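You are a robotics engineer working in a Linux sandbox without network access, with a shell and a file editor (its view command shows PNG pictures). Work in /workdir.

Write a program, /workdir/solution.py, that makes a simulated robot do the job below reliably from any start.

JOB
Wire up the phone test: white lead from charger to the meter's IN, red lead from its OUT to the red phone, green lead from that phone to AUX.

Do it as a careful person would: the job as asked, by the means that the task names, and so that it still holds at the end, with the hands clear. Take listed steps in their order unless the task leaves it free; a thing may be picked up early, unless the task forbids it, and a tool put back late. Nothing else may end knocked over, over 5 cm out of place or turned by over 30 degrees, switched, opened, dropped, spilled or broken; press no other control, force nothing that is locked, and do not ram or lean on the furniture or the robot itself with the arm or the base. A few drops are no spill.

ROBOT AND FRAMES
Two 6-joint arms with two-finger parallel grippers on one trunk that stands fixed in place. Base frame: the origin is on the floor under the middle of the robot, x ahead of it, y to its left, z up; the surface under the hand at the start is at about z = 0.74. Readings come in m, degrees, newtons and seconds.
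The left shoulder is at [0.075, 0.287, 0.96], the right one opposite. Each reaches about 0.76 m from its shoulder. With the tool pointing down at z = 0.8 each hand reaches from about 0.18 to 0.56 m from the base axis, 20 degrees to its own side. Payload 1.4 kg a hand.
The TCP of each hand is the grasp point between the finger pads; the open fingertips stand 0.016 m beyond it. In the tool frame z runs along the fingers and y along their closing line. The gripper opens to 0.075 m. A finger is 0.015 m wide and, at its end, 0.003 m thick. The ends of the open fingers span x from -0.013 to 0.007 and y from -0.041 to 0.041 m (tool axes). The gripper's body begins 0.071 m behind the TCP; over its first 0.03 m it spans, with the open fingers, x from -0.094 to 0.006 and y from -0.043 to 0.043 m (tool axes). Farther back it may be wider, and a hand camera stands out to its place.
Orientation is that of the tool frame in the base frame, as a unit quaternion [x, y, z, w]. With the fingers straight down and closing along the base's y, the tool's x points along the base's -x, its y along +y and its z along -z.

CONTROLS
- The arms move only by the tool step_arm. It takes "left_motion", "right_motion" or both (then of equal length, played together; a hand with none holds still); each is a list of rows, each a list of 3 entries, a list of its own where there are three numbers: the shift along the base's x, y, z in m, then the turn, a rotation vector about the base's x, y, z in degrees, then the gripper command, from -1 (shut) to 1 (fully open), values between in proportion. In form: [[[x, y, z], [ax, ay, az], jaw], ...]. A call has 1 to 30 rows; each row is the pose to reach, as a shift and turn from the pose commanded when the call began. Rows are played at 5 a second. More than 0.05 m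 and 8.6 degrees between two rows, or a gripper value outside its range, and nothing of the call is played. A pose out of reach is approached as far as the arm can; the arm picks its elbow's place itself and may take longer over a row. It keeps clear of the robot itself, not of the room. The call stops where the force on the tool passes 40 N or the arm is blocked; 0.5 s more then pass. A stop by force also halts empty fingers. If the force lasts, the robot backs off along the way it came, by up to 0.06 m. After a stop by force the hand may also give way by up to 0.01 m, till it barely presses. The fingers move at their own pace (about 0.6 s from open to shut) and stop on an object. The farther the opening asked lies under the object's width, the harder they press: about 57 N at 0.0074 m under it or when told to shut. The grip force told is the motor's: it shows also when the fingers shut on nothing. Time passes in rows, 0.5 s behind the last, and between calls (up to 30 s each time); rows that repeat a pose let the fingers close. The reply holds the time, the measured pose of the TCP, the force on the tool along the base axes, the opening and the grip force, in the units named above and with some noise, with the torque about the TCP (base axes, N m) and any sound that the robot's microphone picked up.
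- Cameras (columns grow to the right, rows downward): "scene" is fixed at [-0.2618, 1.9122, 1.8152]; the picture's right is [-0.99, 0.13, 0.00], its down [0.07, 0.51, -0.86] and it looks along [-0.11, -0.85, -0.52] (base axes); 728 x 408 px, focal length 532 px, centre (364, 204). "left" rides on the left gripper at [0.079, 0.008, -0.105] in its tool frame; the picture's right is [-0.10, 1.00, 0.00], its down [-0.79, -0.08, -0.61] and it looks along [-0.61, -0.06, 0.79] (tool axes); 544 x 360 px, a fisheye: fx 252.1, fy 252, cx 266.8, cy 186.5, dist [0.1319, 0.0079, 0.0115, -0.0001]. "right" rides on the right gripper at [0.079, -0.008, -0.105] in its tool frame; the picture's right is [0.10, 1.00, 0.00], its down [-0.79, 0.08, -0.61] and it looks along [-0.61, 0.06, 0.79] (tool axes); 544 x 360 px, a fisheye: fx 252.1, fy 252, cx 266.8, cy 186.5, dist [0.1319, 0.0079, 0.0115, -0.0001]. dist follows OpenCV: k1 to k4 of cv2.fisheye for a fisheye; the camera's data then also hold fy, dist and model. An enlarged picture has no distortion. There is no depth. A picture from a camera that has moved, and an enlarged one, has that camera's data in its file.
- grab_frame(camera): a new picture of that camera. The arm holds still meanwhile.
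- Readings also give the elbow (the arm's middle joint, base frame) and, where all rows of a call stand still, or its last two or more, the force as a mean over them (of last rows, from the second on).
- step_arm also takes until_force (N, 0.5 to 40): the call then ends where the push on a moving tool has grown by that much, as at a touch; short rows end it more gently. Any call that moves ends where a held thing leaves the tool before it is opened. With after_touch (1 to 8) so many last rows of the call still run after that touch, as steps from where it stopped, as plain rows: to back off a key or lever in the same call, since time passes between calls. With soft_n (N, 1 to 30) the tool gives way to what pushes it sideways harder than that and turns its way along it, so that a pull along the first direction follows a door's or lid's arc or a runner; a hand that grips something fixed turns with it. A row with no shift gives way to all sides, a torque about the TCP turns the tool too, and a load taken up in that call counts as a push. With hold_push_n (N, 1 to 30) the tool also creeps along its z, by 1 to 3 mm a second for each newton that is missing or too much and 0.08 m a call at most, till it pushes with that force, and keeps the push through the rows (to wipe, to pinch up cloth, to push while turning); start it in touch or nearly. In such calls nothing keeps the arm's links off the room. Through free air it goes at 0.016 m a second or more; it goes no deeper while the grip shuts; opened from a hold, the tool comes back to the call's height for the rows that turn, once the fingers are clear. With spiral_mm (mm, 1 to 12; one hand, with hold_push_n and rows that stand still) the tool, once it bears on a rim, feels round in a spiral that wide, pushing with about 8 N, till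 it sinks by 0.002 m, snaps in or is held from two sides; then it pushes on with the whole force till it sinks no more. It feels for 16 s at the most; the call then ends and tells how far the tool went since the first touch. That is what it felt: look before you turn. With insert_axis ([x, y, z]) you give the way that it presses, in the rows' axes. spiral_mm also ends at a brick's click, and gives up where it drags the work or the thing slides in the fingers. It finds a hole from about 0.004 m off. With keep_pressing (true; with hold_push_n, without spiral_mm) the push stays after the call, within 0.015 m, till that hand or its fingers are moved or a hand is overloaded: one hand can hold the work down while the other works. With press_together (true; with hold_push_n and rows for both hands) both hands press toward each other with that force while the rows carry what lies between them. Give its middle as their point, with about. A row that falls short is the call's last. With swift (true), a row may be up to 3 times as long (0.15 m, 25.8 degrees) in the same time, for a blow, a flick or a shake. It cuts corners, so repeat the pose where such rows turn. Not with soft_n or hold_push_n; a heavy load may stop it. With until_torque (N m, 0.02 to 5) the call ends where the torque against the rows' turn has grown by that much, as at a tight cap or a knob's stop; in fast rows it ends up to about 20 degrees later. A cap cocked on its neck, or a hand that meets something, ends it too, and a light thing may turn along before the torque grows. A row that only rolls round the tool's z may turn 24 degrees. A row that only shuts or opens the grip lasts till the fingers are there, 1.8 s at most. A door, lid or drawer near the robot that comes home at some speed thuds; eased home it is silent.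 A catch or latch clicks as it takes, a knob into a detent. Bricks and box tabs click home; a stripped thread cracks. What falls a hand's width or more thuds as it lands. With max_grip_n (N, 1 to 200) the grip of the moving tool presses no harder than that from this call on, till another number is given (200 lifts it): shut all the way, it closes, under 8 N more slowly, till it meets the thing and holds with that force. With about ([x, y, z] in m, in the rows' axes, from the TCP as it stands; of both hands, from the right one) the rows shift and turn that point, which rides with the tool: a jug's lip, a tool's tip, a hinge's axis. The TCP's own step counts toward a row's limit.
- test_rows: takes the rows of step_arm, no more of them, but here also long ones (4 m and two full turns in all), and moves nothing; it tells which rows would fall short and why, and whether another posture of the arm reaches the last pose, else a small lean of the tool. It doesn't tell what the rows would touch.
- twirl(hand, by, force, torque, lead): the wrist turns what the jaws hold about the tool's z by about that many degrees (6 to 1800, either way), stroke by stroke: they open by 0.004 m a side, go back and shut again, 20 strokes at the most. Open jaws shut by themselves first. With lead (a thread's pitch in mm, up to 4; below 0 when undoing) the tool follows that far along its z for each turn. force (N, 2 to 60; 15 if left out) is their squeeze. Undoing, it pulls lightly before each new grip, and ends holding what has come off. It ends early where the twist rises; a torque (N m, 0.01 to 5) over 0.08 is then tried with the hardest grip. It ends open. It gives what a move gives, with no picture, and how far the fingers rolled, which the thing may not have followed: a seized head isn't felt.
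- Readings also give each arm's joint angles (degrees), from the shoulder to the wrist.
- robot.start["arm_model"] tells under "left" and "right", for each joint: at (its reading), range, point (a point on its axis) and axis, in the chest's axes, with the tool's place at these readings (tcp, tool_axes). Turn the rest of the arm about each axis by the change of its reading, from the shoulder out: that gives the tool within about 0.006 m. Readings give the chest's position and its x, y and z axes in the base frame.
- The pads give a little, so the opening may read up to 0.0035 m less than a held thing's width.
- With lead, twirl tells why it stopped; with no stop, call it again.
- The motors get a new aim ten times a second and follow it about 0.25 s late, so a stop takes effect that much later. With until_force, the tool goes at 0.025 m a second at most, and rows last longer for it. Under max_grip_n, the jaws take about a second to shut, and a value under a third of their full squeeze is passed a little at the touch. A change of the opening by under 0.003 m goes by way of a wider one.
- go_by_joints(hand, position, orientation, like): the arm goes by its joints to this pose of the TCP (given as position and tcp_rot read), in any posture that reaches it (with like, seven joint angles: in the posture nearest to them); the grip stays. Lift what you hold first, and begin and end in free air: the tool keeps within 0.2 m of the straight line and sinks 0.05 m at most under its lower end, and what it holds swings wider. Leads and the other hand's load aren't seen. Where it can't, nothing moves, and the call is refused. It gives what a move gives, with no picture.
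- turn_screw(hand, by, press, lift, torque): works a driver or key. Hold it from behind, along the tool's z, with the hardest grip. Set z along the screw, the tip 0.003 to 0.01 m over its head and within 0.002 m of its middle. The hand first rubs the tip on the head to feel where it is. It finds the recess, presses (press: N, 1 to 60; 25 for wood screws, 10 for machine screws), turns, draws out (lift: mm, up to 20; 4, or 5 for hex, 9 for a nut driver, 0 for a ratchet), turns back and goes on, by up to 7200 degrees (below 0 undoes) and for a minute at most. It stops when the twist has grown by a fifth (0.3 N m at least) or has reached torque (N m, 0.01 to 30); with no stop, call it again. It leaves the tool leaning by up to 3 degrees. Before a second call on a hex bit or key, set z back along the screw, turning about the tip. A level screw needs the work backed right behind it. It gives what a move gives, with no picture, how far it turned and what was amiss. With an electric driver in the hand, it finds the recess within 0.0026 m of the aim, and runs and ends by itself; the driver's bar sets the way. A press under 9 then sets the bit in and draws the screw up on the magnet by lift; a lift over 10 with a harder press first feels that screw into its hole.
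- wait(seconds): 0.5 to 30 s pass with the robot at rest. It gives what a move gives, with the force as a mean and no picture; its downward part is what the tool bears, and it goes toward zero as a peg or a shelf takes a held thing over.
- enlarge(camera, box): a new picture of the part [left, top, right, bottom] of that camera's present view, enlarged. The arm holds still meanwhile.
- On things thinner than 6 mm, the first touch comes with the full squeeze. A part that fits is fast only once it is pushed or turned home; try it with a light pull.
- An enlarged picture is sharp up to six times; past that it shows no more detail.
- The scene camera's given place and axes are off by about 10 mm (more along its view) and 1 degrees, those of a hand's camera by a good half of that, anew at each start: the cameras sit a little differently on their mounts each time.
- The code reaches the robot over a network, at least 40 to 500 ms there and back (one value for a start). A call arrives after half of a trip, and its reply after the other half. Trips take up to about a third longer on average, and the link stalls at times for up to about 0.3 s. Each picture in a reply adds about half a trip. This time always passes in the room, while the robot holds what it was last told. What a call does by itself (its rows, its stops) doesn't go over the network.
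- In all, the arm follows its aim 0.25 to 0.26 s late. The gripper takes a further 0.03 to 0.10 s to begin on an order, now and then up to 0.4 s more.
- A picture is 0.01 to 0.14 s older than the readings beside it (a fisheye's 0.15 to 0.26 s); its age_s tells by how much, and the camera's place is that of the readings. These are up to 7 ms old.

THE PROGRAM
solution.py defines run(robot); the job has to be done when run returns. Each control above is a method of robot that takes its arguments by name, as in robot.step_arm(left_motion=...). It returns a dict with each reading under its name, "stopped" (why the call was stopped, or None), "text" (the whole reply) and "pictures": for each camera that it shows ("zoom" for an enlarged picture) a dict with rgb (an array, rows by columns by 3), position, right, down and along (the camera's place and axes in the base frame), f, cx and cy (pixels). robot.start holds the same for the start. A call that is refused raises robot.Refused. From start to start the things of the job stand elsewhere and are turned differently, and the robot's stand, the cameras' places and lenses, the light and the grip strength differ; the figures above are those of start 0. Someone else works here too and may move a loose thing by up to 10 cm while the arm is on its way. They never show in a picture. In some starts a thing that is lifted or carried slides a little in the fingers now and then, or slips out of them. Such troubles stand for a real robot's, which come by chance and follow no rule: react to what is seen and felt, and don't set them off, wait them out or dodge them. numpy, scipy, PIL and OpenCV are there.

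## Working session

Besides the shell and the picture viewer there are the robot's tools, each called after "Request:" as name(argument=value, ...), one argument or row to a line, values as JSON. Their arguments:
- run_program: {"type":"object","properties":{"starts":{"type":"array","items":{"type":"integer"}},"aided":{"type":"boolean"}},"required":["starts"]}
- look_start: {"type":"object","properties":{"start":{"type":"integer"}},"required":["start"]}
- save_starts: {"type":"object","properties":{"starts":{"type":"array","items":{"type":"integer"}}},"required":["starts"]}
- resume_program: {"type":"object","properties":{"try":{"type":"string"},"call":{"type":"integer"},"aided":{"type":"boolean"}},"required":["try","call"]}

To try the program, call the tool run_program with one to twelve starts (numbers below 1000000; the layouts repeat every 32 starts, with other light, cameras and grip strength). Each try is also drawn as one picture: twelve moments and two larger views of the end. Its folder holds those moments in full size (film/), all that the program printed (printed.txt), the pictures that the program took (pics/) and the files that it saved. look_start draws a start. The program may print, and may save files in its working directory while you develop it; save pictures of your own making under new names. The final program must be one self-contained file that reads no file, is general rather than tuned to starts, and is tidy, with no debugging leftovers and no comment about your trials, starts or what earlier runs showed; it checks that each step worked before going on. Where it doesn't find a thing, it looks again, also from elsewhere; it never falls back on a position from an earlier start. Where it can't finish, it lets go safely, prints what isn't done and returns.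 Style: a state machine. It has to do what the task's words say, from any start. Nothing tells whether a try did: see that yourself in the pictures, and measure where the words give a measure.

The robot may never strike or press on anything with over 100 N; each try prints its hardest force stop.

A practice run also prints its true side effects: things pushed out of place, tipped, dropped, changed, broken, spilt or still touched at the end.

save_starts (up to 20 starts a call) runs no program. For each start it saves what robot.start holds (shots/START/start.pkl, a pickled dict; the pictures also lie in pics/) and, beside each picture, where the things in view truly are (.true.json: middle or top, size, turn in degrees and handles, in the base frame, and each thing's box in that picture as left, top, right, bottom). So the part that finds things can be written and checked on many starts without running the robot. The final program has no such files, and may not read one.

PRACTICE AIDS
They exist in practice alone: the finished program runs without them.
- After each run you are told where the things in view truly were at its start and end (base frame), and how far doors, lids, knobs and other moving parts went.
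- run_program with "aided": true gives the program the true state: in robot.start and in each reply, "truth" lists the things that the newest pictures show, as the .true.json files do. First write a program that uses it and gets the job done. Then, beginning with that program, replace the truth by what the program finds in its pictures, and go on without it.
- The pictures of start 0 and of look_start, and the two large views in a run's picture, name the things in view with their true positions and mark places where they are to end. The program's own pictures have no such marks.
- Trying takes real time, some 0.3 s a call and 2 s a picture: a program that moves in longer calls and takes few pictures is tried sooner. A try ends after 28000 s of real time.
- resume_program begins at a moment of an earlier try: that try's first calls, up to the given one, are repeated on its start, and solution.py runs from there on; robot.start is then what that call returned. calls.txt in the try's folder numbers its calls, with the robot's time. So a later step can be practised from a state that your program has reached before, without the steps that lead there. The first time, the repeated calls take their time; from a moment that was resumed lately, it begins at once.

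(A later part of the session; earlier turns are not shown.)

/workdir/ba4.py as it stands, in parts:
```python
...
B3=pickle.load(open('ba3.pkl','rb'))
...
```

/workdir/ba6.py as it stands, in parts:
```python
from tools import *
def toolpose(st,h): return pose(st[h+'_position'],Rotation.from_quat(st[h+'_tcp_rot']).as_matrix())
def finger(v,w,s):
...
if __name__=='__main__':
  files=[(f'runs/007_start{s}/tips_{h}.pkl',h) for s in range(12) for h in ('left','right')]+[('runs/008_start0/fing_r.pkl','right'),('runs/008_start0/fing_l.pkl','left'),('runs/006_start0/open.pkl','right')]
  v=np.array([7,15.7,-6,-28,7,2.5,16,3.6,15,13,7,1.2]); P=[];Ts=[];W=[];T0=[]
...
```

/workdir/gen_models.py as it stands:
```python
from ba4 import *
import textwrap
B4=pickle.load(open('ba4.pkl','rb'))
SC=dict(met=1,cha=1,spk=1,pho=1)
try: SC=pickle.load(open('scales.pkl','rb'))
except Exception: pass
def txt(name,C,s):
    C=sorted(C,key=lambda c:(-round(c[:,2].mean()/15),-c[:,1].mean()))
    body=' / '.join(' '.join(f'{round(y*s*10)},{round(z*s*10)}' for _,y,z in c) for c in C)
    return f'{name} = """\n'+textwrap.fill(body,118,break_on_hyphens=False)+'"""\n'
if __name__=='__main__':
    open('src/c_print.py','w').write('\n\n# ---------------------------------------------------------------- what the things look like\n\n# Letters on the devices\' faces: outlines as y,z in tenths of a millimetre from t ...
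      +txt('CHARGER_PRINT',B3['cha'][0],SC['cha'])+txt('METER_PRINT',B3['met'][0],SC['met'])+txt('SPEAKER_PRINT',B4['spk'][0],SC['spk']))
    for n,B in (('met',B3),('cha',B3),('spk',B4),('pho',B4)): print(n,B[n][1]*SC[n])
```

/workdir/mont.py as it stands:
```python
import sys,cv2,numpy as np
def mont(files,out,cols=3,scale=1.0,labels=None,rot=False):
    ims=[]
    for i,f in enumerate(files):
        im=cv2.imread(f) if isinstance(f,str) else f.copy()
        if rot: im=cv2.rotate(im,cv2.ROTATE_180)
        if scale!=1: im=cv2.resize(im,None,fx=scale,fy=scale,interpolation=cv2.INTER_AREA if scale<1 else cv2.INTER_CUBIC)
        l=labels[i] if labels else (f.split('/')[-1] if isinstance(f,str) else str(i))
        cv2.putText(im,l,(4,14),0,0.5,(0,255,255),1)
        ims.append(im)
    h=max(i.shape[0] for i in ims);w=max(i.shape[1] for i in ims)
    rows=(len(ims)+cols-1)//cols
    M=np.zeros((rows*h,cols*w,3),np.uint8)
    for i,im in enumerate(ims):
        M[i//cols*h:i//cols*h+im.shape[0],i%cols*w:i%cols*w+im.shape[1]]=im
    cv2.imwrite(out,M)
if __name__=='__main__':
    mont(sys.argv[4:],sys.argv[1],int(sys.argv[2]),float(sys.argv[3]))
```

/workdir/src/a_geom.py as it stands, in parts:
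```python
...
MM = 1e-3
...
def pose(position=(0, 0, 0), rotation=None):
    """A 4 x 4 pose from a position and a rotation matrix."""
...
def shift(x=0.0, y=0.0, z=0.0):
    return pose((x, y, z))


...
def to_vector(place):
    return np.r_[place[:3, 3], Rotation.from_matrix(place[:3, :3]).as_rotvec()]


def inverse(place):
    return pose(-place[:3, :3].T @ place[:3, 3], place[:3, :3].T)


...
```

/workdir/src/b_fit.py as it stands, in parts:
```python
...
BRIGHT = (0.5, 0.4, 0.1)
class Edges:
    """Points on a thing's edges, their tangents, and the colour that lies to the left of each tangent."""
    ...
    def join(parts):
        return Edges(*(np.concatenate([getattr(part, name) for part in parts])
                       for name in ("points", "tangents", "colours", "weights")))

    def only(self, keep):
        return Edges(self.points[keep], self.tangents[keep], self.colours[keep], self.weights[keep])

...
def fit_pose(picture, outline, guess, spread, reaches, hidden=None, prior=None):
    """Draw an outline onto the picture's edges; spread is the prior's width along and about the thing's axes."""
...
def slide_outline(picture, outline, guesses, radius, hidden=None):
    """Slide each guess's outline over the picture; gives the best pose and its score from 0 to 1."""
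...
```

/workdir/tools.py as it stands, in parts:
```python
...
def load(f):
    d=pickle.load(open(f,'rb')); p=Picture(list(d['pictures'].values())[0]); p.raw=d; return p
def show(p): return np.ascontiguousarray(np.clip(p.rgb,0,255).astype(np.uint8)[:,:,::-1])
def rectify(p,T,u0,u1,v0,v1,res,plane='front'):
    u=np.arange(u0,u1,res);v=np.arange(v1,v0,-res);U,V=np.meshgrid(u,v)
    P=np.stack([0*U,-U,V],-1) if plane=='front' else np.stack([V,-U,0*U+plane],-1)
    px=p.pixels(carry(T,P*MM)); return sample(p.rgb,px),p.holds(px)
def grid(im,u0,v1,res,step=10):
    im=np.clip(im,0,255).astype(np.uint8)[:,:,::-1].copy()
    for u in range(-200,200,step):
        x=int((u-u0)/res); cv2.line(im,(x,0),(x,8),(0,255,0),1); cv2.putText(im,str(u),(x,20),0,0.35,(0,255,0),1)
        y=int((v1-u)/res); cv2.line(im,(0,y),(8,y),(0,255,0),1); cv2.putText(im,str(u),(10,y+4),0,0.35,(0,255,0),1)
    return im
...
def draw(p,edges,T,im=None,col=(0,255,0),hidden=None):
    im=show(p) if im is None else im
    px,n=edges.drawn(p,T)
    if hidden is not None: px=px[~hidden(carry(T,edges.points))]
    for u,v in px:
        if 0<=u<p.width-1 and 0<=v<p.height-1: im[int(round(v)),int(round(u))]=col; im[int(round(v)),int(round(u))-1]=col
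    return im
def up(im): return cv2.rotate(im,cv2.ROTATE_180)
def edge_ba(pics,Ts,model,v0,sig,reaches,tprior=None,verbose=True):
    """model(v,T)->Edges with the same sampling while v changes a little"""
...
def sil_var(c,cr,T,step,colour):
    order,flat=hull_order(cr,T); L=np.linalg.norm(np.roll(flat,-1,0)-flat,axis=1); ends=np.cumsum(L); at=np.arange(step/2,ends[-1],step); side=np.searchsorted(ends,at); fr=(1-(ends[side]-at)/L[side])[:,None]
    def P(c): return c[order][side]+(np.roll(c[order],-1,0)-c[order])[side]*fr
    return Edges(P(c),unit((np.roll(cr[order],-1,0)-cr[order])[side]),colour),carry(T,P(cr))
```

```bash
cd /workdir && cat ba3.py ba4.py && python gen_models.py && python -c "
import pickle
print(pickle.load(open('ba5.pkl','rb')))
" && ls runs/* | head -80 && ls shots/0 shots/0/pics && cat shots/0/pics/000_scene.true.json | head -c 3500
```

```text
from tools import *
from scipy import ndimage as ndi
R='runs/005_start0/'
T0=pickle.load(open('ba2.pkl','rb'))
def rect(y,z,w,h,dark=True):
    c=np.array([[0,y+w/2,z+h/2],[0,y-w/2,z+h/2],[0,y-w/2,z-h/2],[0,y+w/2,z-h/2]])  # clockwise seen from the front: bright to the left = outside
    return c if dark else c[::-1]
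def circ(y,z,r,dark=True,n=24):
    a=np.arange(n)*2*np.pi/n; r=r/np.cos(np.pi/n); c=np.c_[0*a,y+r*np.cos(a),z+r*np.sin(a)]
    return c if dark else c[::-1]
def contours(P,Ts,box,dark,keep,eps=0.14):
    u0,u1,v0,v1=box; res=0.05; r=[]
    for p,T in zip(P,Ts):
        im,ok=rectify(p,T,u0,u1,v0,v1,res); g=im@np.float32(BRIGHT)
        small=cv2.resize(g,None,fx=0.1,fy=0.1,interpolation=cv2.INTER_AREA)
        hi=cv2.resize(blur(cv2.dilate(small,np.ones((15,15))),3),g.shape[::-1]); lo=cv2.resize(blur(cv2.erode(small,np.ones((15,15))),3),g.shape[::-1])
        a=(g-lo)/np.maximum(hi-lo,60); a=1-a if dark else a
        r.append(np.where(ok,a,np.nan))
    r=np.sort(np.array(r),0); a=np.nanmedian(r[:3] if dark else r,0) if dark else np.nanmedian(r,0)
    cs,hier=cv2.findContours((np.nan_to_num(a)>0.52).astype(np.uint8),cv2.RETR_LIST,cv2.CHAIN_APPROX_NONE); out=[]
    for c in cs:
        uv=np.c_[u0+c[:,0,0]*res,v1-c[:,0,1]*res]
        if cv2.contourArea(c)*res**2<4 or not keep(uv): continue
        q=cv2.approxPolyDP(uv.astype(np.float32),eps,True)[:,0]
        # put each side on the line that fits its part of the contour
        idx=[int(np.argmin(np.linalg.norm(uv-x,axis=1))) for x in q]; L=[]
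        for i in range(len(q)):
            a_,b_=idx[i],idx[(i+1)%len(q)]; seg=uv[np.arange(a_,b_+1+(len(uv) if b_<a_ else 0))%len(uv)]
            d=unit(q[(i+1)%len(q)]-q[i]); nn=np.array([-d[1],d[0]]); L.append((nn,np.mean(seg@nn)))
        q2=[]
        for i in range(len(q)):
            (n1,c1),(n2,c2)=L[i-1],L[i]; A=np.array([n1,n2,[.3,0],[0,.3]]); q2.append(np.linalg.lstsq(A,[c1,c2,.3*q[i][0],.3*q[i][1]],rcond=None)[0])
        q=np.array(q2); q=q[::-1] if dark else q
        out.append(np.c_[0*q[:,0],-q[:,0],q[:,1]])
    return out
def inside(*boxes): return lambda uv: any(uv[:,0].min()>a and uv[:,0].max()<b and uv[:,1].min()>c and uv[:,1].max()<d for a,b,c,d in boxes)
CFG=dict(met=((-15,70,-33,31),True,inside((-12,69,8,30),(-12,65,-32,-18))),cha=((-34,34,-32,31),True,inside((-33,33,14,30),(-30,30,-31,-15))),spk=((-18,20,10,30),False,inside((-17,19,11,29))))
def geo(n,v):
    if n=='met': return [rect(0,0,v[1],v[2]),rect(v[0],0,v[3],v[4])]
    if n=='cha': return [rect(0,0,v[0],v[1])]
    if n=='spk': return [circ(0,0,v[0]),circ(0,0,v[1],False),circ(v[2],v[3],v[4],True,48),circ(v[2],v[3],v[5],False,48)]
V0=dict(met=[-52.8,9.2,3.6,12.8,5.3],cha=[13.2,5.4],spk=[2.2,3.0,-59,2,28.5,30.5])
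if __name__=='__main__':
  out={};ims=[]
  for n,(box,dark,keep) in CFG.items():
    P=[load(R+f'{n}{k}.pkl') for k in range(4)]; Ts=T0[n]; g=np.array(V0[n],float)
    for it in range(3):
        C=contours(P,Ts,box,dark,keep); text=Edges.join([Edges.along(c*MM,0.7*MM) for c in C])
        def model(v,T,vr):
            e=text.points/MM; y,z=e[:,1]-v[4],e[:,2]-v[5]; w=1+v[2]*1e-4*y+v[3]*1e-4*z
            t=Edges(np.c_[0*y,(y+v[1]*1e-2*z)/w,(z*(1+v[0]*1e-2)+v[6]*1e-2*y)/w]*MM,text.tangents,BRIGHT)
            parts=[t]
            for c,cr in zip(geo(n,v[7:]),geo(n,vr[7:])):
                for i in range(len(c)):
                    k=max(1,int(round(np.linalg.norm(cr[(i+1)%len(c)]-cr[i])/0.7))); s=(np.arange(k)+.5)/k; s=s[(s>0.08)&(s<0.92)]
                    d=c[(i+1)%len(c)]-c[i]; parts.append(Edges((c[i]+s[:,None]*d)*MM,np.tile(unit(d),(len(s),1)),BRIGHT))
            return Edges.join(parts)
        v,Ts=edge_ba(P,Ts,model,np.r_[np.zeros(7),g],np.r_[[3,3,30,30,3,3,3 if n=='met' else 0.001],np.ones(len(g))*3],[5,3,2] if it==0 else [2,2],verbose=False); g=v[7:]
        print(n,v,sum(len(c) for c in C))
    C=contours(P,Ts,box,dark,keep); out[n]=(C,g,Ts)
    e=Edges.join([Edges.along(c*MM,0.7*MM) for c in C+geo(n,g)])
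    for k in range(4):
        f=fit_pose(P[k],lambda T:e,Ts[k],[.01]*3+[.1]*3,[3,2,2]); print('  ',round(f.share,2),to_vector(P[k].place@f.place)*[1e3,1e3,1e3,57.3,57.3,57.3])
    ims.append(up(draw(P[2],e,Ts[2])))
  pickle.dump(out,open('ba3.pkl','wb')); mont(ims,'view/a.png',3,1)
from ba3 import *
RED=(1,-0.5,-0.5); GB=(0,.6,.4)
def poly(c,cr,colour=BRIGHT,closed=True,step=0.7,trim=0.08):
    parts=[];c=np.array(c,float);cr=np.array(cr,float)
    for i in range(len(c) if closed else len(c)-1):
        k=max(1,int(round(np.linalg.norm(cr[(i+1)%len(c)]-cr[i])/step))); s=(np.arange(k)+.5)/k; s=s[(s>trim)&(s<1-trim)]
        d=c[(i+1)%len(c)]-c[i]; parts.append(Edges((c[i]+s[:,None]*d)*MM,np.tile(unit(d),(len(s),1)),colour))
    return Edges.join(parts)
def ell(y,z,a,b,dark,n=48):
    c=circ(0,0,1,dark,n); return c*[0,a,b]+[0,y,z]
B3=pickle.load(open('ba3.pkl','rb'))
def spk_geo(v):
    g=[(circ(0,0,v[0]),BRIGHT,True),(circ(0,0,v[1],False),BRIGHT,True),(ell(v[2],v[3],v[4],v[5],True),BRIGHT,True),(ell(v[2],v[3],v[4]+v[6],v[5]+v[6],False),BRIGHT,True),
       ([[0,-60,v[7]],[0,20,v[7]]],BRIGHT,False)]
    return g
def pho_geo(v):
    uw,uh,rim,jy,jz,jr,zb,zt,xs,yl,yr,sx,sz,sl,sr=v[:15]; lab=np.c_[v[15:23].reshape(4,2),np.full(4,v[23])]
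    return [(rect(0,0,uw,uh),BRIGHT,True),(rect(0,0,uw+2*rim,uh+2*rim,False),GB,True),(circ(jy,jz,jr),BRIGHT,True),(circ(jy,jz,jr+rim,False),GB,True),
      ([[0.3,25,zb],[0.3,-33,zb]],RED,False),([[xs,-32,zt],[xs,24,zt]],RED,False),([[10,yl,zt],[90,yl,zt]],RED,False),([[90,yr,zt],[10,yr,zt]],RED,False),
      (lab,BRIGHT,True),([[sx,sr+2,sz],[sx,sl-2,sz]],BRIGHT,False)]
def build(geo,v,vr): return [poly(c,cr,col,cl,0.7 if cl else 1.5) for (c,col,cl),(cr,_,_) in zip(geo(v),geo(vr))]
if __name__=='__main__':
  out={};ims=[]
  n='spk'; box,dark,keep=CFG[n]; P=[load(R+f'{n}{k}.pkl') for k in range(4)]; Ts=T0[n]; g=np.array([2.1,2.95,-59.5,2,28.5,30,2,-37.5])
  for it in range(4):
    C=contours(P,Ts,box,dark,keep); text=Edges.join([Edges.along(c*MM,0.7*MM) for c in C])
    def model(v,T,vr):
        e=text.points/MM; y,z=e[:,1]-v[4],e[:,2]-v[5]
        return Edges.join([Edges(np.c_[0*y,y*(1+v[2]*1e-2)+v[1]*1e-2*z,z*(1+v[0]*1e-2)+v[6]*1e-2*y]*MM,text.tangents,BRIGHT)]+build(spk_geo,v[7:],vr[7:]))
    v,Ts=edge_ba(P,Ts,model,np.r_[np.zeros(7),g],np.r_[[3,3,3,30,3,3,1],[1,1,.01],np.ones(5)*3],[8,5,3,2] if it==0 else [2,2],verbose=False); g=v[7:]; print(v)
  C=contours(P,Ts,box,dark,keep); out[n]=(C,g,Ts); e=Edges.join([Edges.along(c*MM,0.7*MM) for c in C]+build(spk_geo,g,g))
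  def rep(P,Ts,e):
    for k in range(4):
        f=fit_pose(P[k],lambda T:e,Ts[k],[.01]*3+[.1]*3,[3,2,2]); print('  ',round(f.share,2),to_vector(P[k].place@f.place)*[1e3,1e3,1e3,57.3,57.3,57.3])
  rep(P,Ts,e); ims.append(up(draw(P[2],e,Ts[2])))
  n='pho'; P=[load(R+f'{n}{k}.pkl') for k in range(4)]; Ts=T0[n]
  g=np.r_[9.4,3.6,0.8,-28.9,0,2.2,-3.8,4.5,1.7,31,-39,30.5,-39,22.7,-35.2, 61,9.5,39.5,9.5,40.5,-30.5,62,-30.5,4.5]
  v,Ts=edge_ba(P,Ts,lambda v,T,vr:Edges.join(build(pho_geo,v,vr)),g,np.r_[1,1,1,.01,.05,np.ones(19)*3],[10,8,6,5,3,2,2,2]); print(v)
  out[n]=([],v,Ts); e=Edges.join(build(pho_geo,v,v)); rep(P,Ts,e); ims+=[up(draw(P[k],e,Ts[k])) for k in (0,2)]
  pickle.dump(out,open('ba4.pkl','wb')); mont(ims,'view/a.png',3,1)
met [-52.99   9.37   3.44  13.03   5.51]
cha [13.45  5.75]
spk [  2.16   3.03 -59.5    2.75  28.27  30.44   2.03 -37.94]
pho [  9.37   3.5    0.82 -28.9   -0.02   2.18  -3.76   4.51   2.75  31.85 -39.82  31.27 -39.47  22.7  -35.2   60.11  12.78  37.78  11.2   40.55 -28.69  62.86 -27.16   5.21]
{'wide': array([27.93806017, 16.00003714,  8.94070878,  2.03605078,  9.14940313,
       11.94363744,  4.62303072,  2.04474432, 10.69101973,  1.49357455,
        8.92448579,  3.35165193,  2.56038406]), 'small': array([24.89271492, 12.00017712,  7.64196632,  1.9396555 ,  6.27040771,
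        8.0046359 ,  2.05576129,  1.82072617,  6.77108704,  1.02304309,
        9.94456417,  3.24042229,  2.33929936]), 'jack': array([25.92441682,  9.00008513,  0.33034288, 13.97720988,  1.74972961,
        2.2564902 ,  0.17074965,  9.29091278,  3.41906659,  2.60529258])}
runs/003_start0:
calls.txt
f0.pkl
f1.pkl
f2.pkl
f4.pkl
film
film.png
pics
printed.txt
s.pkl
s2.pkl
solution.py
z0.pkl
z1.pkl
z2.pkl
z3.pkl

runs/004_start0:
a0.pkl
a1.pkl
a2.pkl
calls.txt
film
film.png
p0.pkl
p1.pkl
p2.pkl
pics
printed.txt
shut.pkl
solution.py

runs/005_start0:
calls.txt
cha0.pkl
cha0_f.pkl
cha1.pkl
cha1_f.pkl
cha2.pkl
cha2_f.pkl
cha3.pkl
cha3_f.pkl
film
film.png
log.pkl
met0.pkl
met0_f.pkl
met1.pkl
met1_f.pkl
met2.pkl
met2_f.pkl
met3.pkl
met3_f.pkl
pho0.pkl
pho0_f.pkl
pho1.pkl
pho1_f.pkl
pho2.pkl
pho2_f.pkl
pho3.pkl
pho3_f.pkl
pics
printed.txt
push12.pkl
push12_f.pkl
push15.pkl
push15_f.pkl
push18.pkl
push18_f.pkl
push8.pkl
push8_f.pkl
side.pkl
solution.py
spk0.pkl
spk0_f.pkl
spk1.pkl
spk1_f.pkl
spk2.pkl
spk2_f.pkl
shots/0:
pics
start.pkl

shots/0/pics:
000_left.json
000_left.png
000_left.true.json
000_right.json
000_right.png
000_right.true.json
000_scene.json
000_scene.png
000_scene.true.json
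{"time_s": 0.0, "things": [{"name": "white lead", "centre": [0.38, 0.304, 0.742], "corners": [[0.364, 0.358, 0.742], [0.326, 0.281, 0.742], [0.423, 0.221, 0.744], [0.478, 0.323, 0.744]], "top_z": 0.744, "box": [88, 224, 137, 247]}, {"name": "white wide plug", "centre": [0.497, 0.314, 0.744], "size": [0.016, 0.009, 0.046], "yaw": -113.0, "tilt": 90, "foot_top_z": [0.74, 0.749], "box": [76, 238, 88, 243]}, {"name": "white small plug", "centre": [0.441, 0.213, 0.744], "size": [0.012, 0.008, 0.042], "yaw": -113.0, "tilt": 90, "foot_top_z": [0.74, 0.748]}, {"name": "red lead", "centre": [0.276, -0.009, 0.742], "corners": [[0.34, 0.07, 0.744], [0.225, 0.017, 0.742], [0.247, -0.06, 0.742], [0.364, -0.047, 0.744]], "top_z": 0.744, "box": [146, 183, 181, 201]}, {"name": "red wide plug", "centre": [0.36, 0.076, 0.744], "size": [0.016, 0.009, 0.046], "yaw": -73.0, "tilt": 90, "foot_top_z": [0.74, 0.749], "box": [133, 200, 146, 205]}, {"name": "red small plug", "centre": [0.382, -0.042, 0.744], "size": [0.012, 0.008, 0.042], "yaw": -74.0, "tilt": 90, "foot_top_z": [0.74, 0.748]}, {"name": "green lead", "centre": [0.287, -0.127, 0.742], "corners": [[0.256, -0.084, 0.742], [0.232, -0.156, 0.742], [0.341, -0.206, 0.744], [0.384, -0.093, 0.744]], "top_z": 0.744, "box": [143, 168, 184, 184]}, {"name": "green jack plug", "centre": [0.406, -0.099, 0.744], "size": [0.009, 0.009, 0.049], "yaw": -105.0, "tilt": 90, "foot_top_z": [0.74, 0.749]}, {"name": "green jack plug", "centre": [0.362, -0.211, 0.744], "size": [0.009, 0.009, 0.049], "yaw": -105.0, "tilt": 90, "foot_top_z": [0.74, 0.749]}, {"name": "burnt charging board", "centre": [0.3, 0.44, 0.743], "size": [0.064, 0.024, 0.006], "yaw": -90.0, "tilt": 0, "foot_top_z": [0.74, 0.746], "box": [128, 253, 140, 266]}]}
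```

View /workdir/start0/pics/000_scene.png

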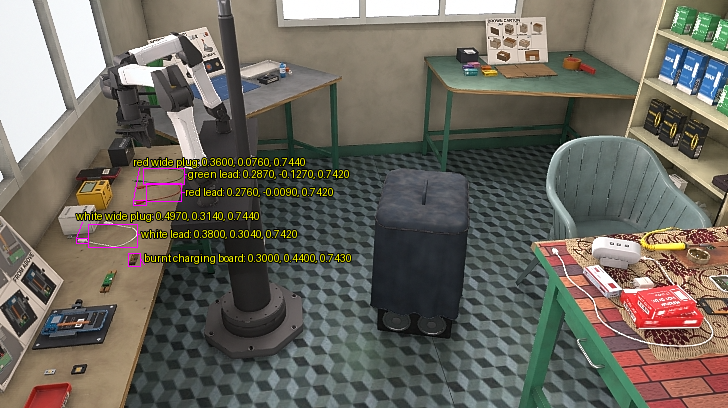

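```bash
cd /workdir && python -c "
from tools import *
ims=[up(show(load(f'runs/007_start{s}/top_{h}.pkl'))) for s in (1,2,3) for h in ('left','right')]
mont(ims,'view/a.png',2,1)
"
```

```text
(no output)
```

View /workdir/view/a.png

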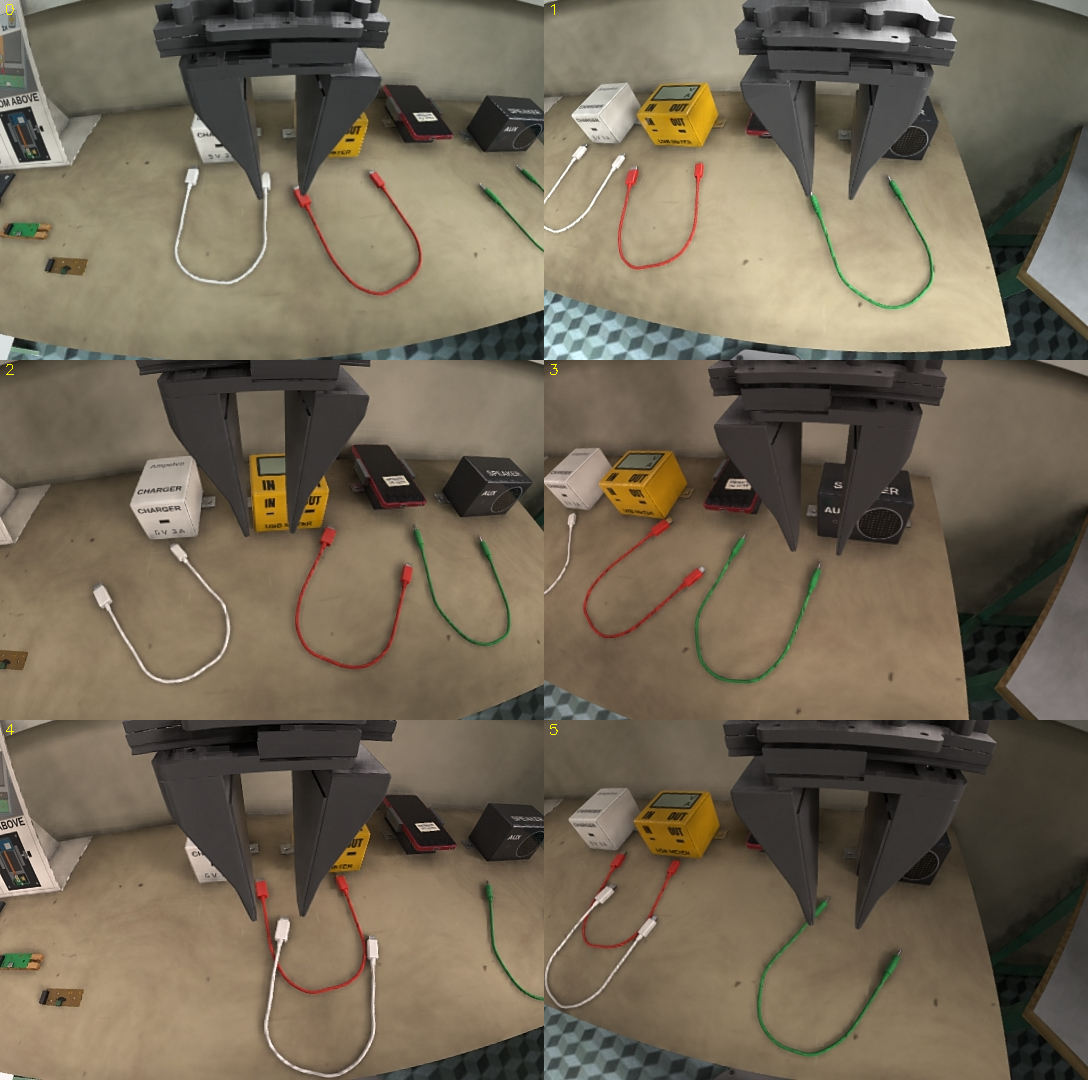

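```bash
cd /workdir && cat > ba7.py <<'EOF'
from tools import *
def toolpose(st,h): return pose(st[h+'_position'],Rotation.from_quat(st[h+'_tcp_rot']).as_matrix())
ZC=-4
def finger(v,w,s):
    xb,xc,xd,ye,yf,zf,yg,xg=v; xa=7; za=16
    c=np.array([(xa,0,za),(xb,0,za),(xc,0,ZC),(xd,0,ZC),(xa,ye,za),(xa,yf,zf),(xg,yg,ZC),(xb,ye,za)])
    c[:,1]=s*(c[:,1]+w/2/MM); return c*MM
def mk(w):
    def f(v,T,vr):
        out=[]
        for s in (-1,1):
            e,pc=sil_var(finger(v,w,s),finger(vr,w,s),T,0.003,(-.4,-.4,-.2)); er,_=sil_var(finger(vr,w,s),finger(vr,w,s),T,0.003,BRIGHT)
            out.append(e.only(er.points[:,2]>(ZC+.5)*MM))
        return Edges.join(out)
    return f
if __name__=='__main__':
  files=[(f'runs/007_start{s}/tips_{h}.pkl',h) for s in (0,3,6,11) for h in ('left','right')]+[('runs/008_start0/fing_r.pkl','right'),('runs/008_start0/fing_l.pkl','left'),('runs/006_start0/open.pkl','right')]
  v=np.array([-4.6,-22.5,6.2,2.6,3.6,14,8,7]); P=[];Ts=[];W=[];T0=[]
  for fn,h in files:
    p=load(fn); st=p.raw['state']; w=st[h+'_width']; G=inverse(p.place)@toolpose(st,h); f=mk(w)
    T,sc=slide_outline(p,lambda T:f(v,T,v),[shift(0,0,z)@G for z in np.arange(-.012,.0121,.003)],130)
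    T=G@shift(*(inverse(G)@T)[:3,3]); ft=fit_pose(p,lambda T:f(v,T,v),T,[.005]*3+[.003]*3,[12,8,6,4]); P.append(p);Ts.append(ft.place);W.append(w);T0.append(G)
  def model(v,T,vr):
    k=int(np.argmin([np.abs(T-t).max() for t in Ts])); return mk(W[k])(v,T,vr)
  def tp(T2,v): 
    d=np.array([to_vector(inverse(G)@T) for G,T in zip(T0,T2)]); return np.r_[(d/([.005]*3+[.008]*3)).ravel()*2]
  v,Ts=edge_ba(P,Ts,model,v,np.array([3,5,2,1,1,1,3,2]),[8,5,3,2],tp); print(v)
  D=np.array([to_vector(inverse(G)@T)*[1e3,1e3,1e3,57.3,57.3,57.3] for G,T in zip(T0,Ts)]); print(np.c_[D,np.array(W)*1e3])
  print([round(fit_pose(p,lambda T:mk(w)(v,T,v),T,[.005]*3+[.003]*3,[2]).share,2) for p,T,w in zip(P,Ts,W)])
  mont([up(draw(P[k],mk(W[k])(v,Ts[k],v),Ts[k])) for k in (6,3,8,10)],'view/a.png',2,1); pickle.dump(v,open('ba7.pkl','wb'))
EOF
time OMP_NUM_THREADS=1 python ba7.py
```

```text
8 rms 0.574
5 rms 0.374
3 rms 0.307
2 rms 0.262
[ -3.87 -21.38   5.66   2.64   3.14  14.2    6.52   6.68]
[[  0.31   2.96   0.04  -0.01   0.    -0.    22.9 ]
 [ -1.26   5.26  -2.52  -0.22  -0.08  -0.16  22.7 ]
 [  3.49   0.3   -4.31   0.27   0.02  -0.21  22.7 ]
 [  4.02  -8.43  -3.8   -0.16   0.08  -0.37  22.  ]
 [  5.4   -3.6  -10.63  -0.37  -0.07   0.3   22.2 ]
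 [ -4.22  -2.72  12.54   0.18   0.02  -0.17  23.1 ]
 [ -5.08  -3.49   0.22   0.06  -0.02   0.14  22.3 ]
 [  2.03   0.19   1.9    0.01   0.03  -0.39  22.3 ]
 [  0.98   4.95   0.19   0.01   0.    -0.    41.2 ]
 [ -1.5    4.2    1.3    0.     0.    -0.01  41.4 ]
 [  0.02   4.83   0.11  -0.01   0.     0.    30.2 ]]
[0.03, 0.79, 0.38, 0.75, 0.91, 0.83, 0.93, 0.89, 0.05, 0.28, 0.04]
real	0m26.862s
user	0m26.191s
sys	0m0.358s
```

View /workdir/view/a.png

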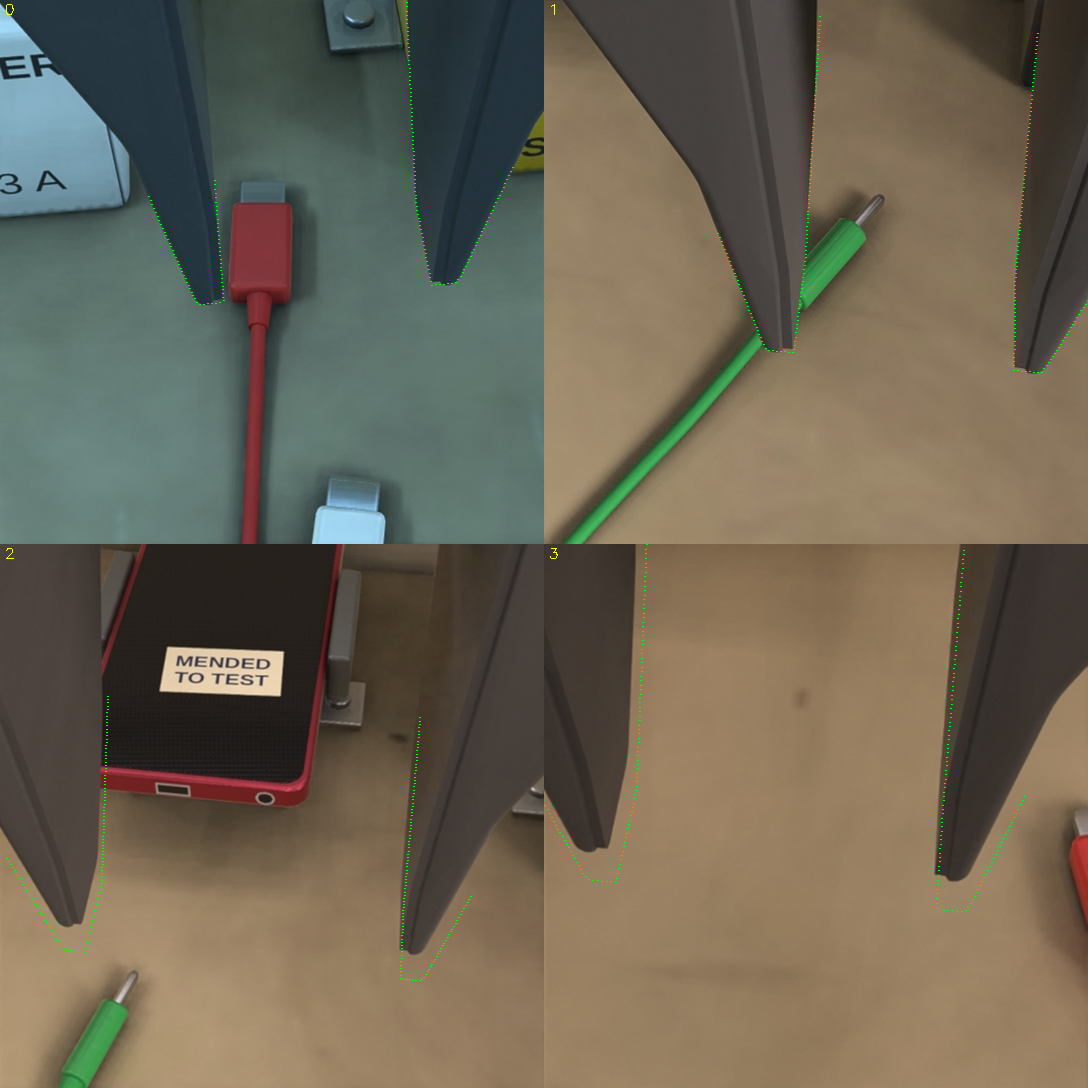

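```bash
cd /workdir && cat > m1.py <<'EOF'
from gen_models import *
R='runs/005_start0/'
Ts=dict(met=B3['met'][2],cha=B3['cha'][2],spk=B4['spk'][2],pho=B4['pho'][2])
ims=[]
for n,zt,u0,u1 in (('cha',35.5,-60,70),('met',34.5,-40,90),('spk',40,-40,130)):
    k=0
    z=load(R+f'{n}{k}.pkl'); W=z.place@Ts[n][k]
    im,ok=rectify(z,Ts[n][k],u0,u1,-50,50,0.35); ims.append(grid(im*ok[...,None],u0,50,0.35))
for n,zt,u0,u1 in (('cha',35.5,-60,70),('met',34.5,-40,90),('spk',40,-40,130)):
    k=0
    z=load(R+f'{n}{k}.pkl'); W=z.place@Ts[n][k]; f=load(R+f'{n}{k}_f.pkl'); print(n,to_vector(inverse(Ts[n][k]))[:3]*1e3,to_vector(W)*[1e3,1e3,1e3,57.3,57.3,57.3])
    im,ok=rectify(f,inverse(f.place)@W,u0,u1,-10,110,0.35,zt); im2,ok2=rectify(z,Ts[n][k],u0,u1,-10,110,0.35,zt); im[ok2]=im2[ok2]; ims.append(grid(im,u0,110,0.35))
mont(ims,'view/a.png',3,1)
EOF
python m1.py
```

```text
cha [-181.25   14.55  148.85] [482.33 232.38 784.75  -0.11  -1.37   0.32]
met [-191.37  -36.54  139.17] [471.79  84.38 782.7    0.45   1.48  -1.26]
spk [-219.12  -16.53  146.93] [ 473.13 -264.52  774.21    1.74    1.82   -0.92]
```

View /workdir/view/a.png

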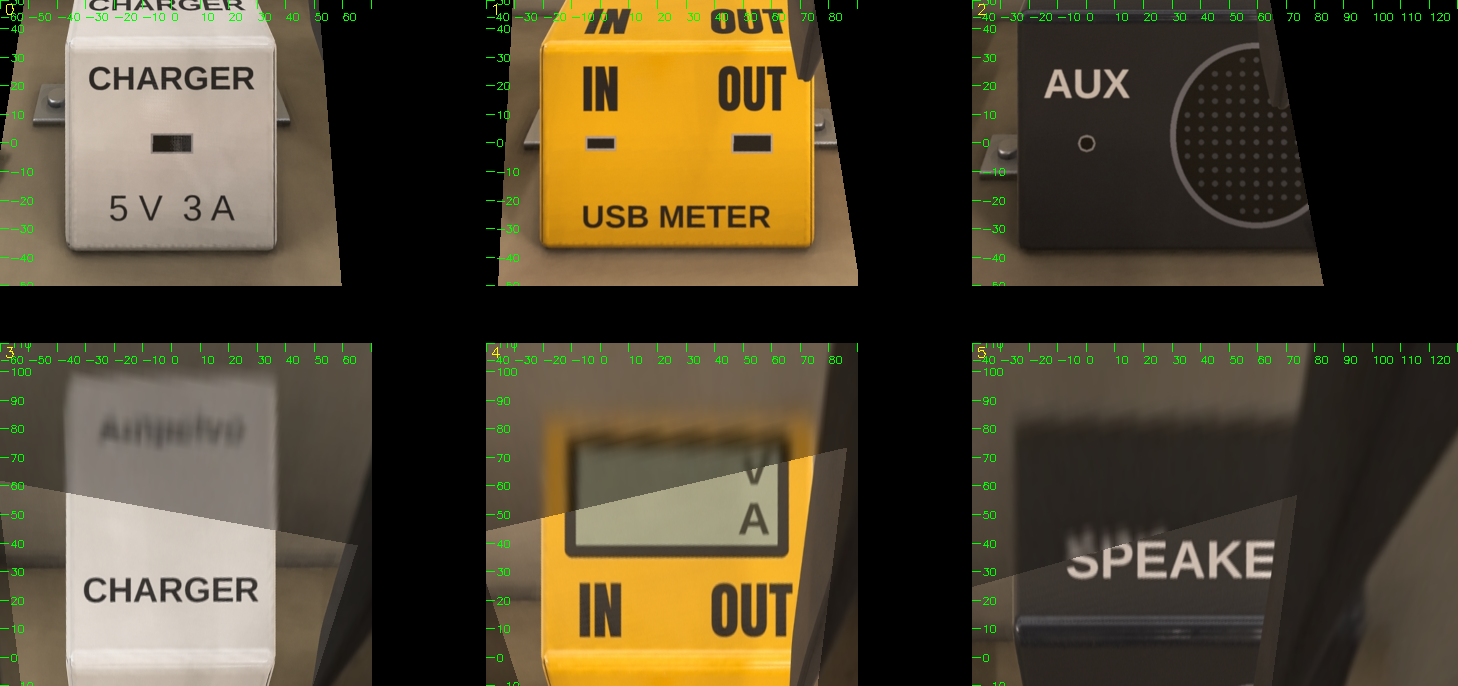

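```bash
cd /workdir && cat > scales_set.py <<'EOF'
import pickle
pickle.dump(dict(met=0.98,cha=0.955,spk=0.945,pho=0.97),open('scales.pkl','wb'))
EOF
python scales_set.py && python gen_models.py && tail -c 1500 src/c_print.py && python - <<'EOF'
import pickle
d=pickle.load(open('/workdir/shots/0/start.pkl','rb'))
print({k:(v if k not in('pictures','text') else '...') for k,v in d.items()})
print({k:v for k,v in d['pictures']['left'].items() if k!='rgb'})
d=pickle.load(open('/workdir/runs/006_start0/log.pkl','rb'))
for l in d['log']:
    if l['rep']['stopped']: print(l['rep'])
d=pickle.load(open('/workdir/runs/006_start0/open.pkl','rb')); print(d.keys(),d['text'], {k:v for k,v in list(d['pictures'].values())[0].items() if k!='rgb'})
EOF
```

```text
met [-51.93   9.19   3.37  12.77   5.4 ]
cha [12.84  5.49]
spk [  2.04   2.86 -56.23   2.6   26.72  28.77   1.92 -35.85]
pho [  9.09   3.4    0.8  -28.03  -0.02   2.11  -3.64   4.38   2.66  30.89 -38.62  30.33 -38.29  22.02 -34.14  58.3   12.39  36.64  10.87  39.33 -27.83  60.98 -26.34   5.05]
61
-261,-217 -263,-214 -280,-215 -282,-226 -281,-288 -272,-289 -269,-287 -268,-237 -265,-240 -249,-288 -243,-289
-238,-286 -221,-237 -219,-242 -219,-286 -217,-288 -207,-288 -205,-286 -206,-216 / -353,-214 -355,-216 -354,-226
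-316,-226 -311,-228 -311,-242 -314,-245 -350,-245 -352,-247 -352,-255 -348,-257 -314,-256 -311,-260 -311,-273
-314,-277 -355,-277 -358,-279 -356,-288 -301,-289 -297,-287 -296,-218 -298,-215 / -428,-215 -427,-226 -407,-226
-404,-228 -403,-288 -396,-289 -389,-287 -388,-228 -384,-226 -364,-226 -364,-214 / -493,-214 -495,-216 -496,-223
-494,-226 -456,-226 -452,-228 -452,-241 -454,-245 -490,-245 -492,-247 -492,-255 -488,-257 -454,-256 -452,-263
-452,-275 -454,-276 -497,-277 -498,-288 -438,-288 -437,-218 -439,-215 / -527,-246 -530,-250 -552,-250 -558,-247
-562,-241 -561,-232 -555,-227 -532,-226 -528,-228 / -558,-215 -567,-218 -574,-224 -577,-231 -577,-242 -573,-251
-564,-258 -562,-261 -579,-286 -579,-289 -564,-288 -549,-265 -544,-261 -531,-261 -528,-263 -526,-289 -512,-287
-513,-215"""
SPEAKER_PRINT = """
96,225 94,224 83,192 84,189 106,189 108,190 / 106,244 109,240 140,152 138,150 122,151 112,172 80,173 77,171 68,150
51,150 51,155 83,242 86,244 / 36,244 38,241 38,181 36,172 31,162 20,152 4,149 -15,150 -31,156 -38,164 -44,177 -44,242
-41,244 -24,243 -24,187 -22,175 -13,166 2,164 12,169 18,180 19,242 21,244 / -57,244 -84,203 -85,199 -56,155 -55,150
-74,150 -95,185 -98,186 -122,151 -140,150 -139,155 -111,199 -112,203 -137,240 -137,243 -119,244 -98,213 -76,244"""
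{'stopped': None, 'text': '...', 't': 0.0, 'left_position': [0.2551, 0.1022, 1.0159], 'left_tcp_rot': [0.004, 1.0, 0.0, 0.004], 'left_ft_force': [-0.7, 0.0, 0.3], 'left_torque': [0.04, -0.01, 0.02], 'left_width': 0.075, 'left_finger_force': 0.0, 'left_joint angles': [39.8, 8.6, 0.0, 87.1, 83.9, 90.3, 39.3], 'left_elbow': [0.1054, 0.2629, 1.2204], 'right_position': [0.3167, -0.1077, 0.9881], 'right_tcp_rot': [-0.004, 1.0, 0.005, 0.002], 'right_ft_force': [-0.6, -1.2, -0.4], 'right_torque': [0.0, 0.01, 0.0], 'right_width': 0.075, 'right_finger_force': 0.1, 'right_joint angles': [32.5, 18.4, 0.0, 81.3, 79.8, 89.6, 32.0], 'right_elbow': [0.1466, -0.2444, 1.2126], 'chest position': [0.0002, -0.0, 0.96], 'chest axes': [[1.0, 0.0, 0.0], [0.0, 1.0, 0.0], [0.0, 0.0, 1.0]], 'pictures': '...', 'arm_model': {'left': {'at': [39.8, 8.56, 0.0, 87.12, 83.94, 90.29, 39.32], 'range': [[-148.0, 173.0], [-88.0, 118.0], [0.0, 0.0], [2.0, 175.0], [-88.0, 88.0], [2.0, 178.0], [-118.0, 118.0]], 'point': [[0.06, 0.3, -0.0409], [0.0753, 0.2872, 0.0], [0.0753, 0.2872, 0.0], [0.1055, 0.262, 0.2611], [0.2974, 0.1022, 0.2965], [0.3281, 0.0766, 0.2228], [0.2981, 0.1019, 0.1872]], 'axis': [[0.0, 0.0, -1.0], [0.6401, 0.7683, 0.0], [0.0, 0.0, 0.0], [0.6401, 0.7683, 0.0], [0.6401, 0.7683, 0.0], [0.7683, -0.6401, 0.0066], [-0.0084, 0.0003, 1.0]], 'slides': [False, False, False, False, False, False, False], 'tcp': [0.2552, 0.1022, 0.0559], 'tool_axes': [[-0.9999, 0.0083, -0.0084], [0.0083, 1.0, -0.0002], [0.0084, -0.0003, -1.0]]}, 'right': {'at': [32.49, 18.38, 0.0, 81.26, 79.83, 89.61, 31.99], 'range': [[-148.0, 173.0], [-88.0, 118.0], [0.0, 0.0], [2.0, 175.0], [-88.0, 88.0], [2.0, 178.0], [-118.0, 118.0]], 'point': [[0.06, -0.3, -0.0409], [0.0769, -0.2892, 0.0], [0.0769, -0.2892, 0.0], [0.1471, -0.2445, 0.2505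], [0.3593, -0.1094, 0.2686], [0.3932, -0.0878, 0.195], [0.36, -0.1087, 0.1593]], 'axis': [[0.0, 0.0, 1.0], [-0.5371, 0.8435, 0.0], [0.0, 0.0, 0.0], [-0.5371, 0.8435, 0.0], [-0.5371, 0.8435, 0.0], [-0.8435, -0.5371, -0.0092], [0.0041, 0.0107, -0.9999]], 'slides': [False, False, False, False, False, False, False], 'tcp': [0.3166, -0.1076, 0.0282], 'tool_axes': [[-1.0, -0.0087, -0.0042], [-0.0088, 0.9999, 0.0107], [0.0041, 0.0107, -0.9999]]}}}
{'position': array([0.1755, 0.1108, 1.1197]), 'right': array([1.061e-01, 9.944e-01, 6.000e-04]), 'down': array([ 0.7804, -0.0837,  0.6197]), 'along': array([ 0.6163, -0.0653, -0.7848]), 'f': 252.1, 'cx': 266.8, 'cy': 186.5, 'fy': 252.0, 'dist': array([ 1.319e-01,  7.900e-03,  1.150e-02, -1.000e-04]), 'model': 'fisheye', 'age_s': 0.237}
dict_keys(['stopped', 'text', '5.94 times; it has an f, cx and cy of its own', 'truth', 'pictures', 'state']) 5.94 times; it has an f, cx and cy of its own {'position': array([ 0.2487, -0.0097,  0.966 ]), 'right': array([-0.1096,  0.994 ,  0.0028]), 'down': array([0.7897, 0.0854, 0.6075]), 'along': array([ 0.6037,  0.0688, -0.7943]), 'f': 1496.6, 'cx': 252.1, 'cy': 372.8, 'age_s': 0.227}
```

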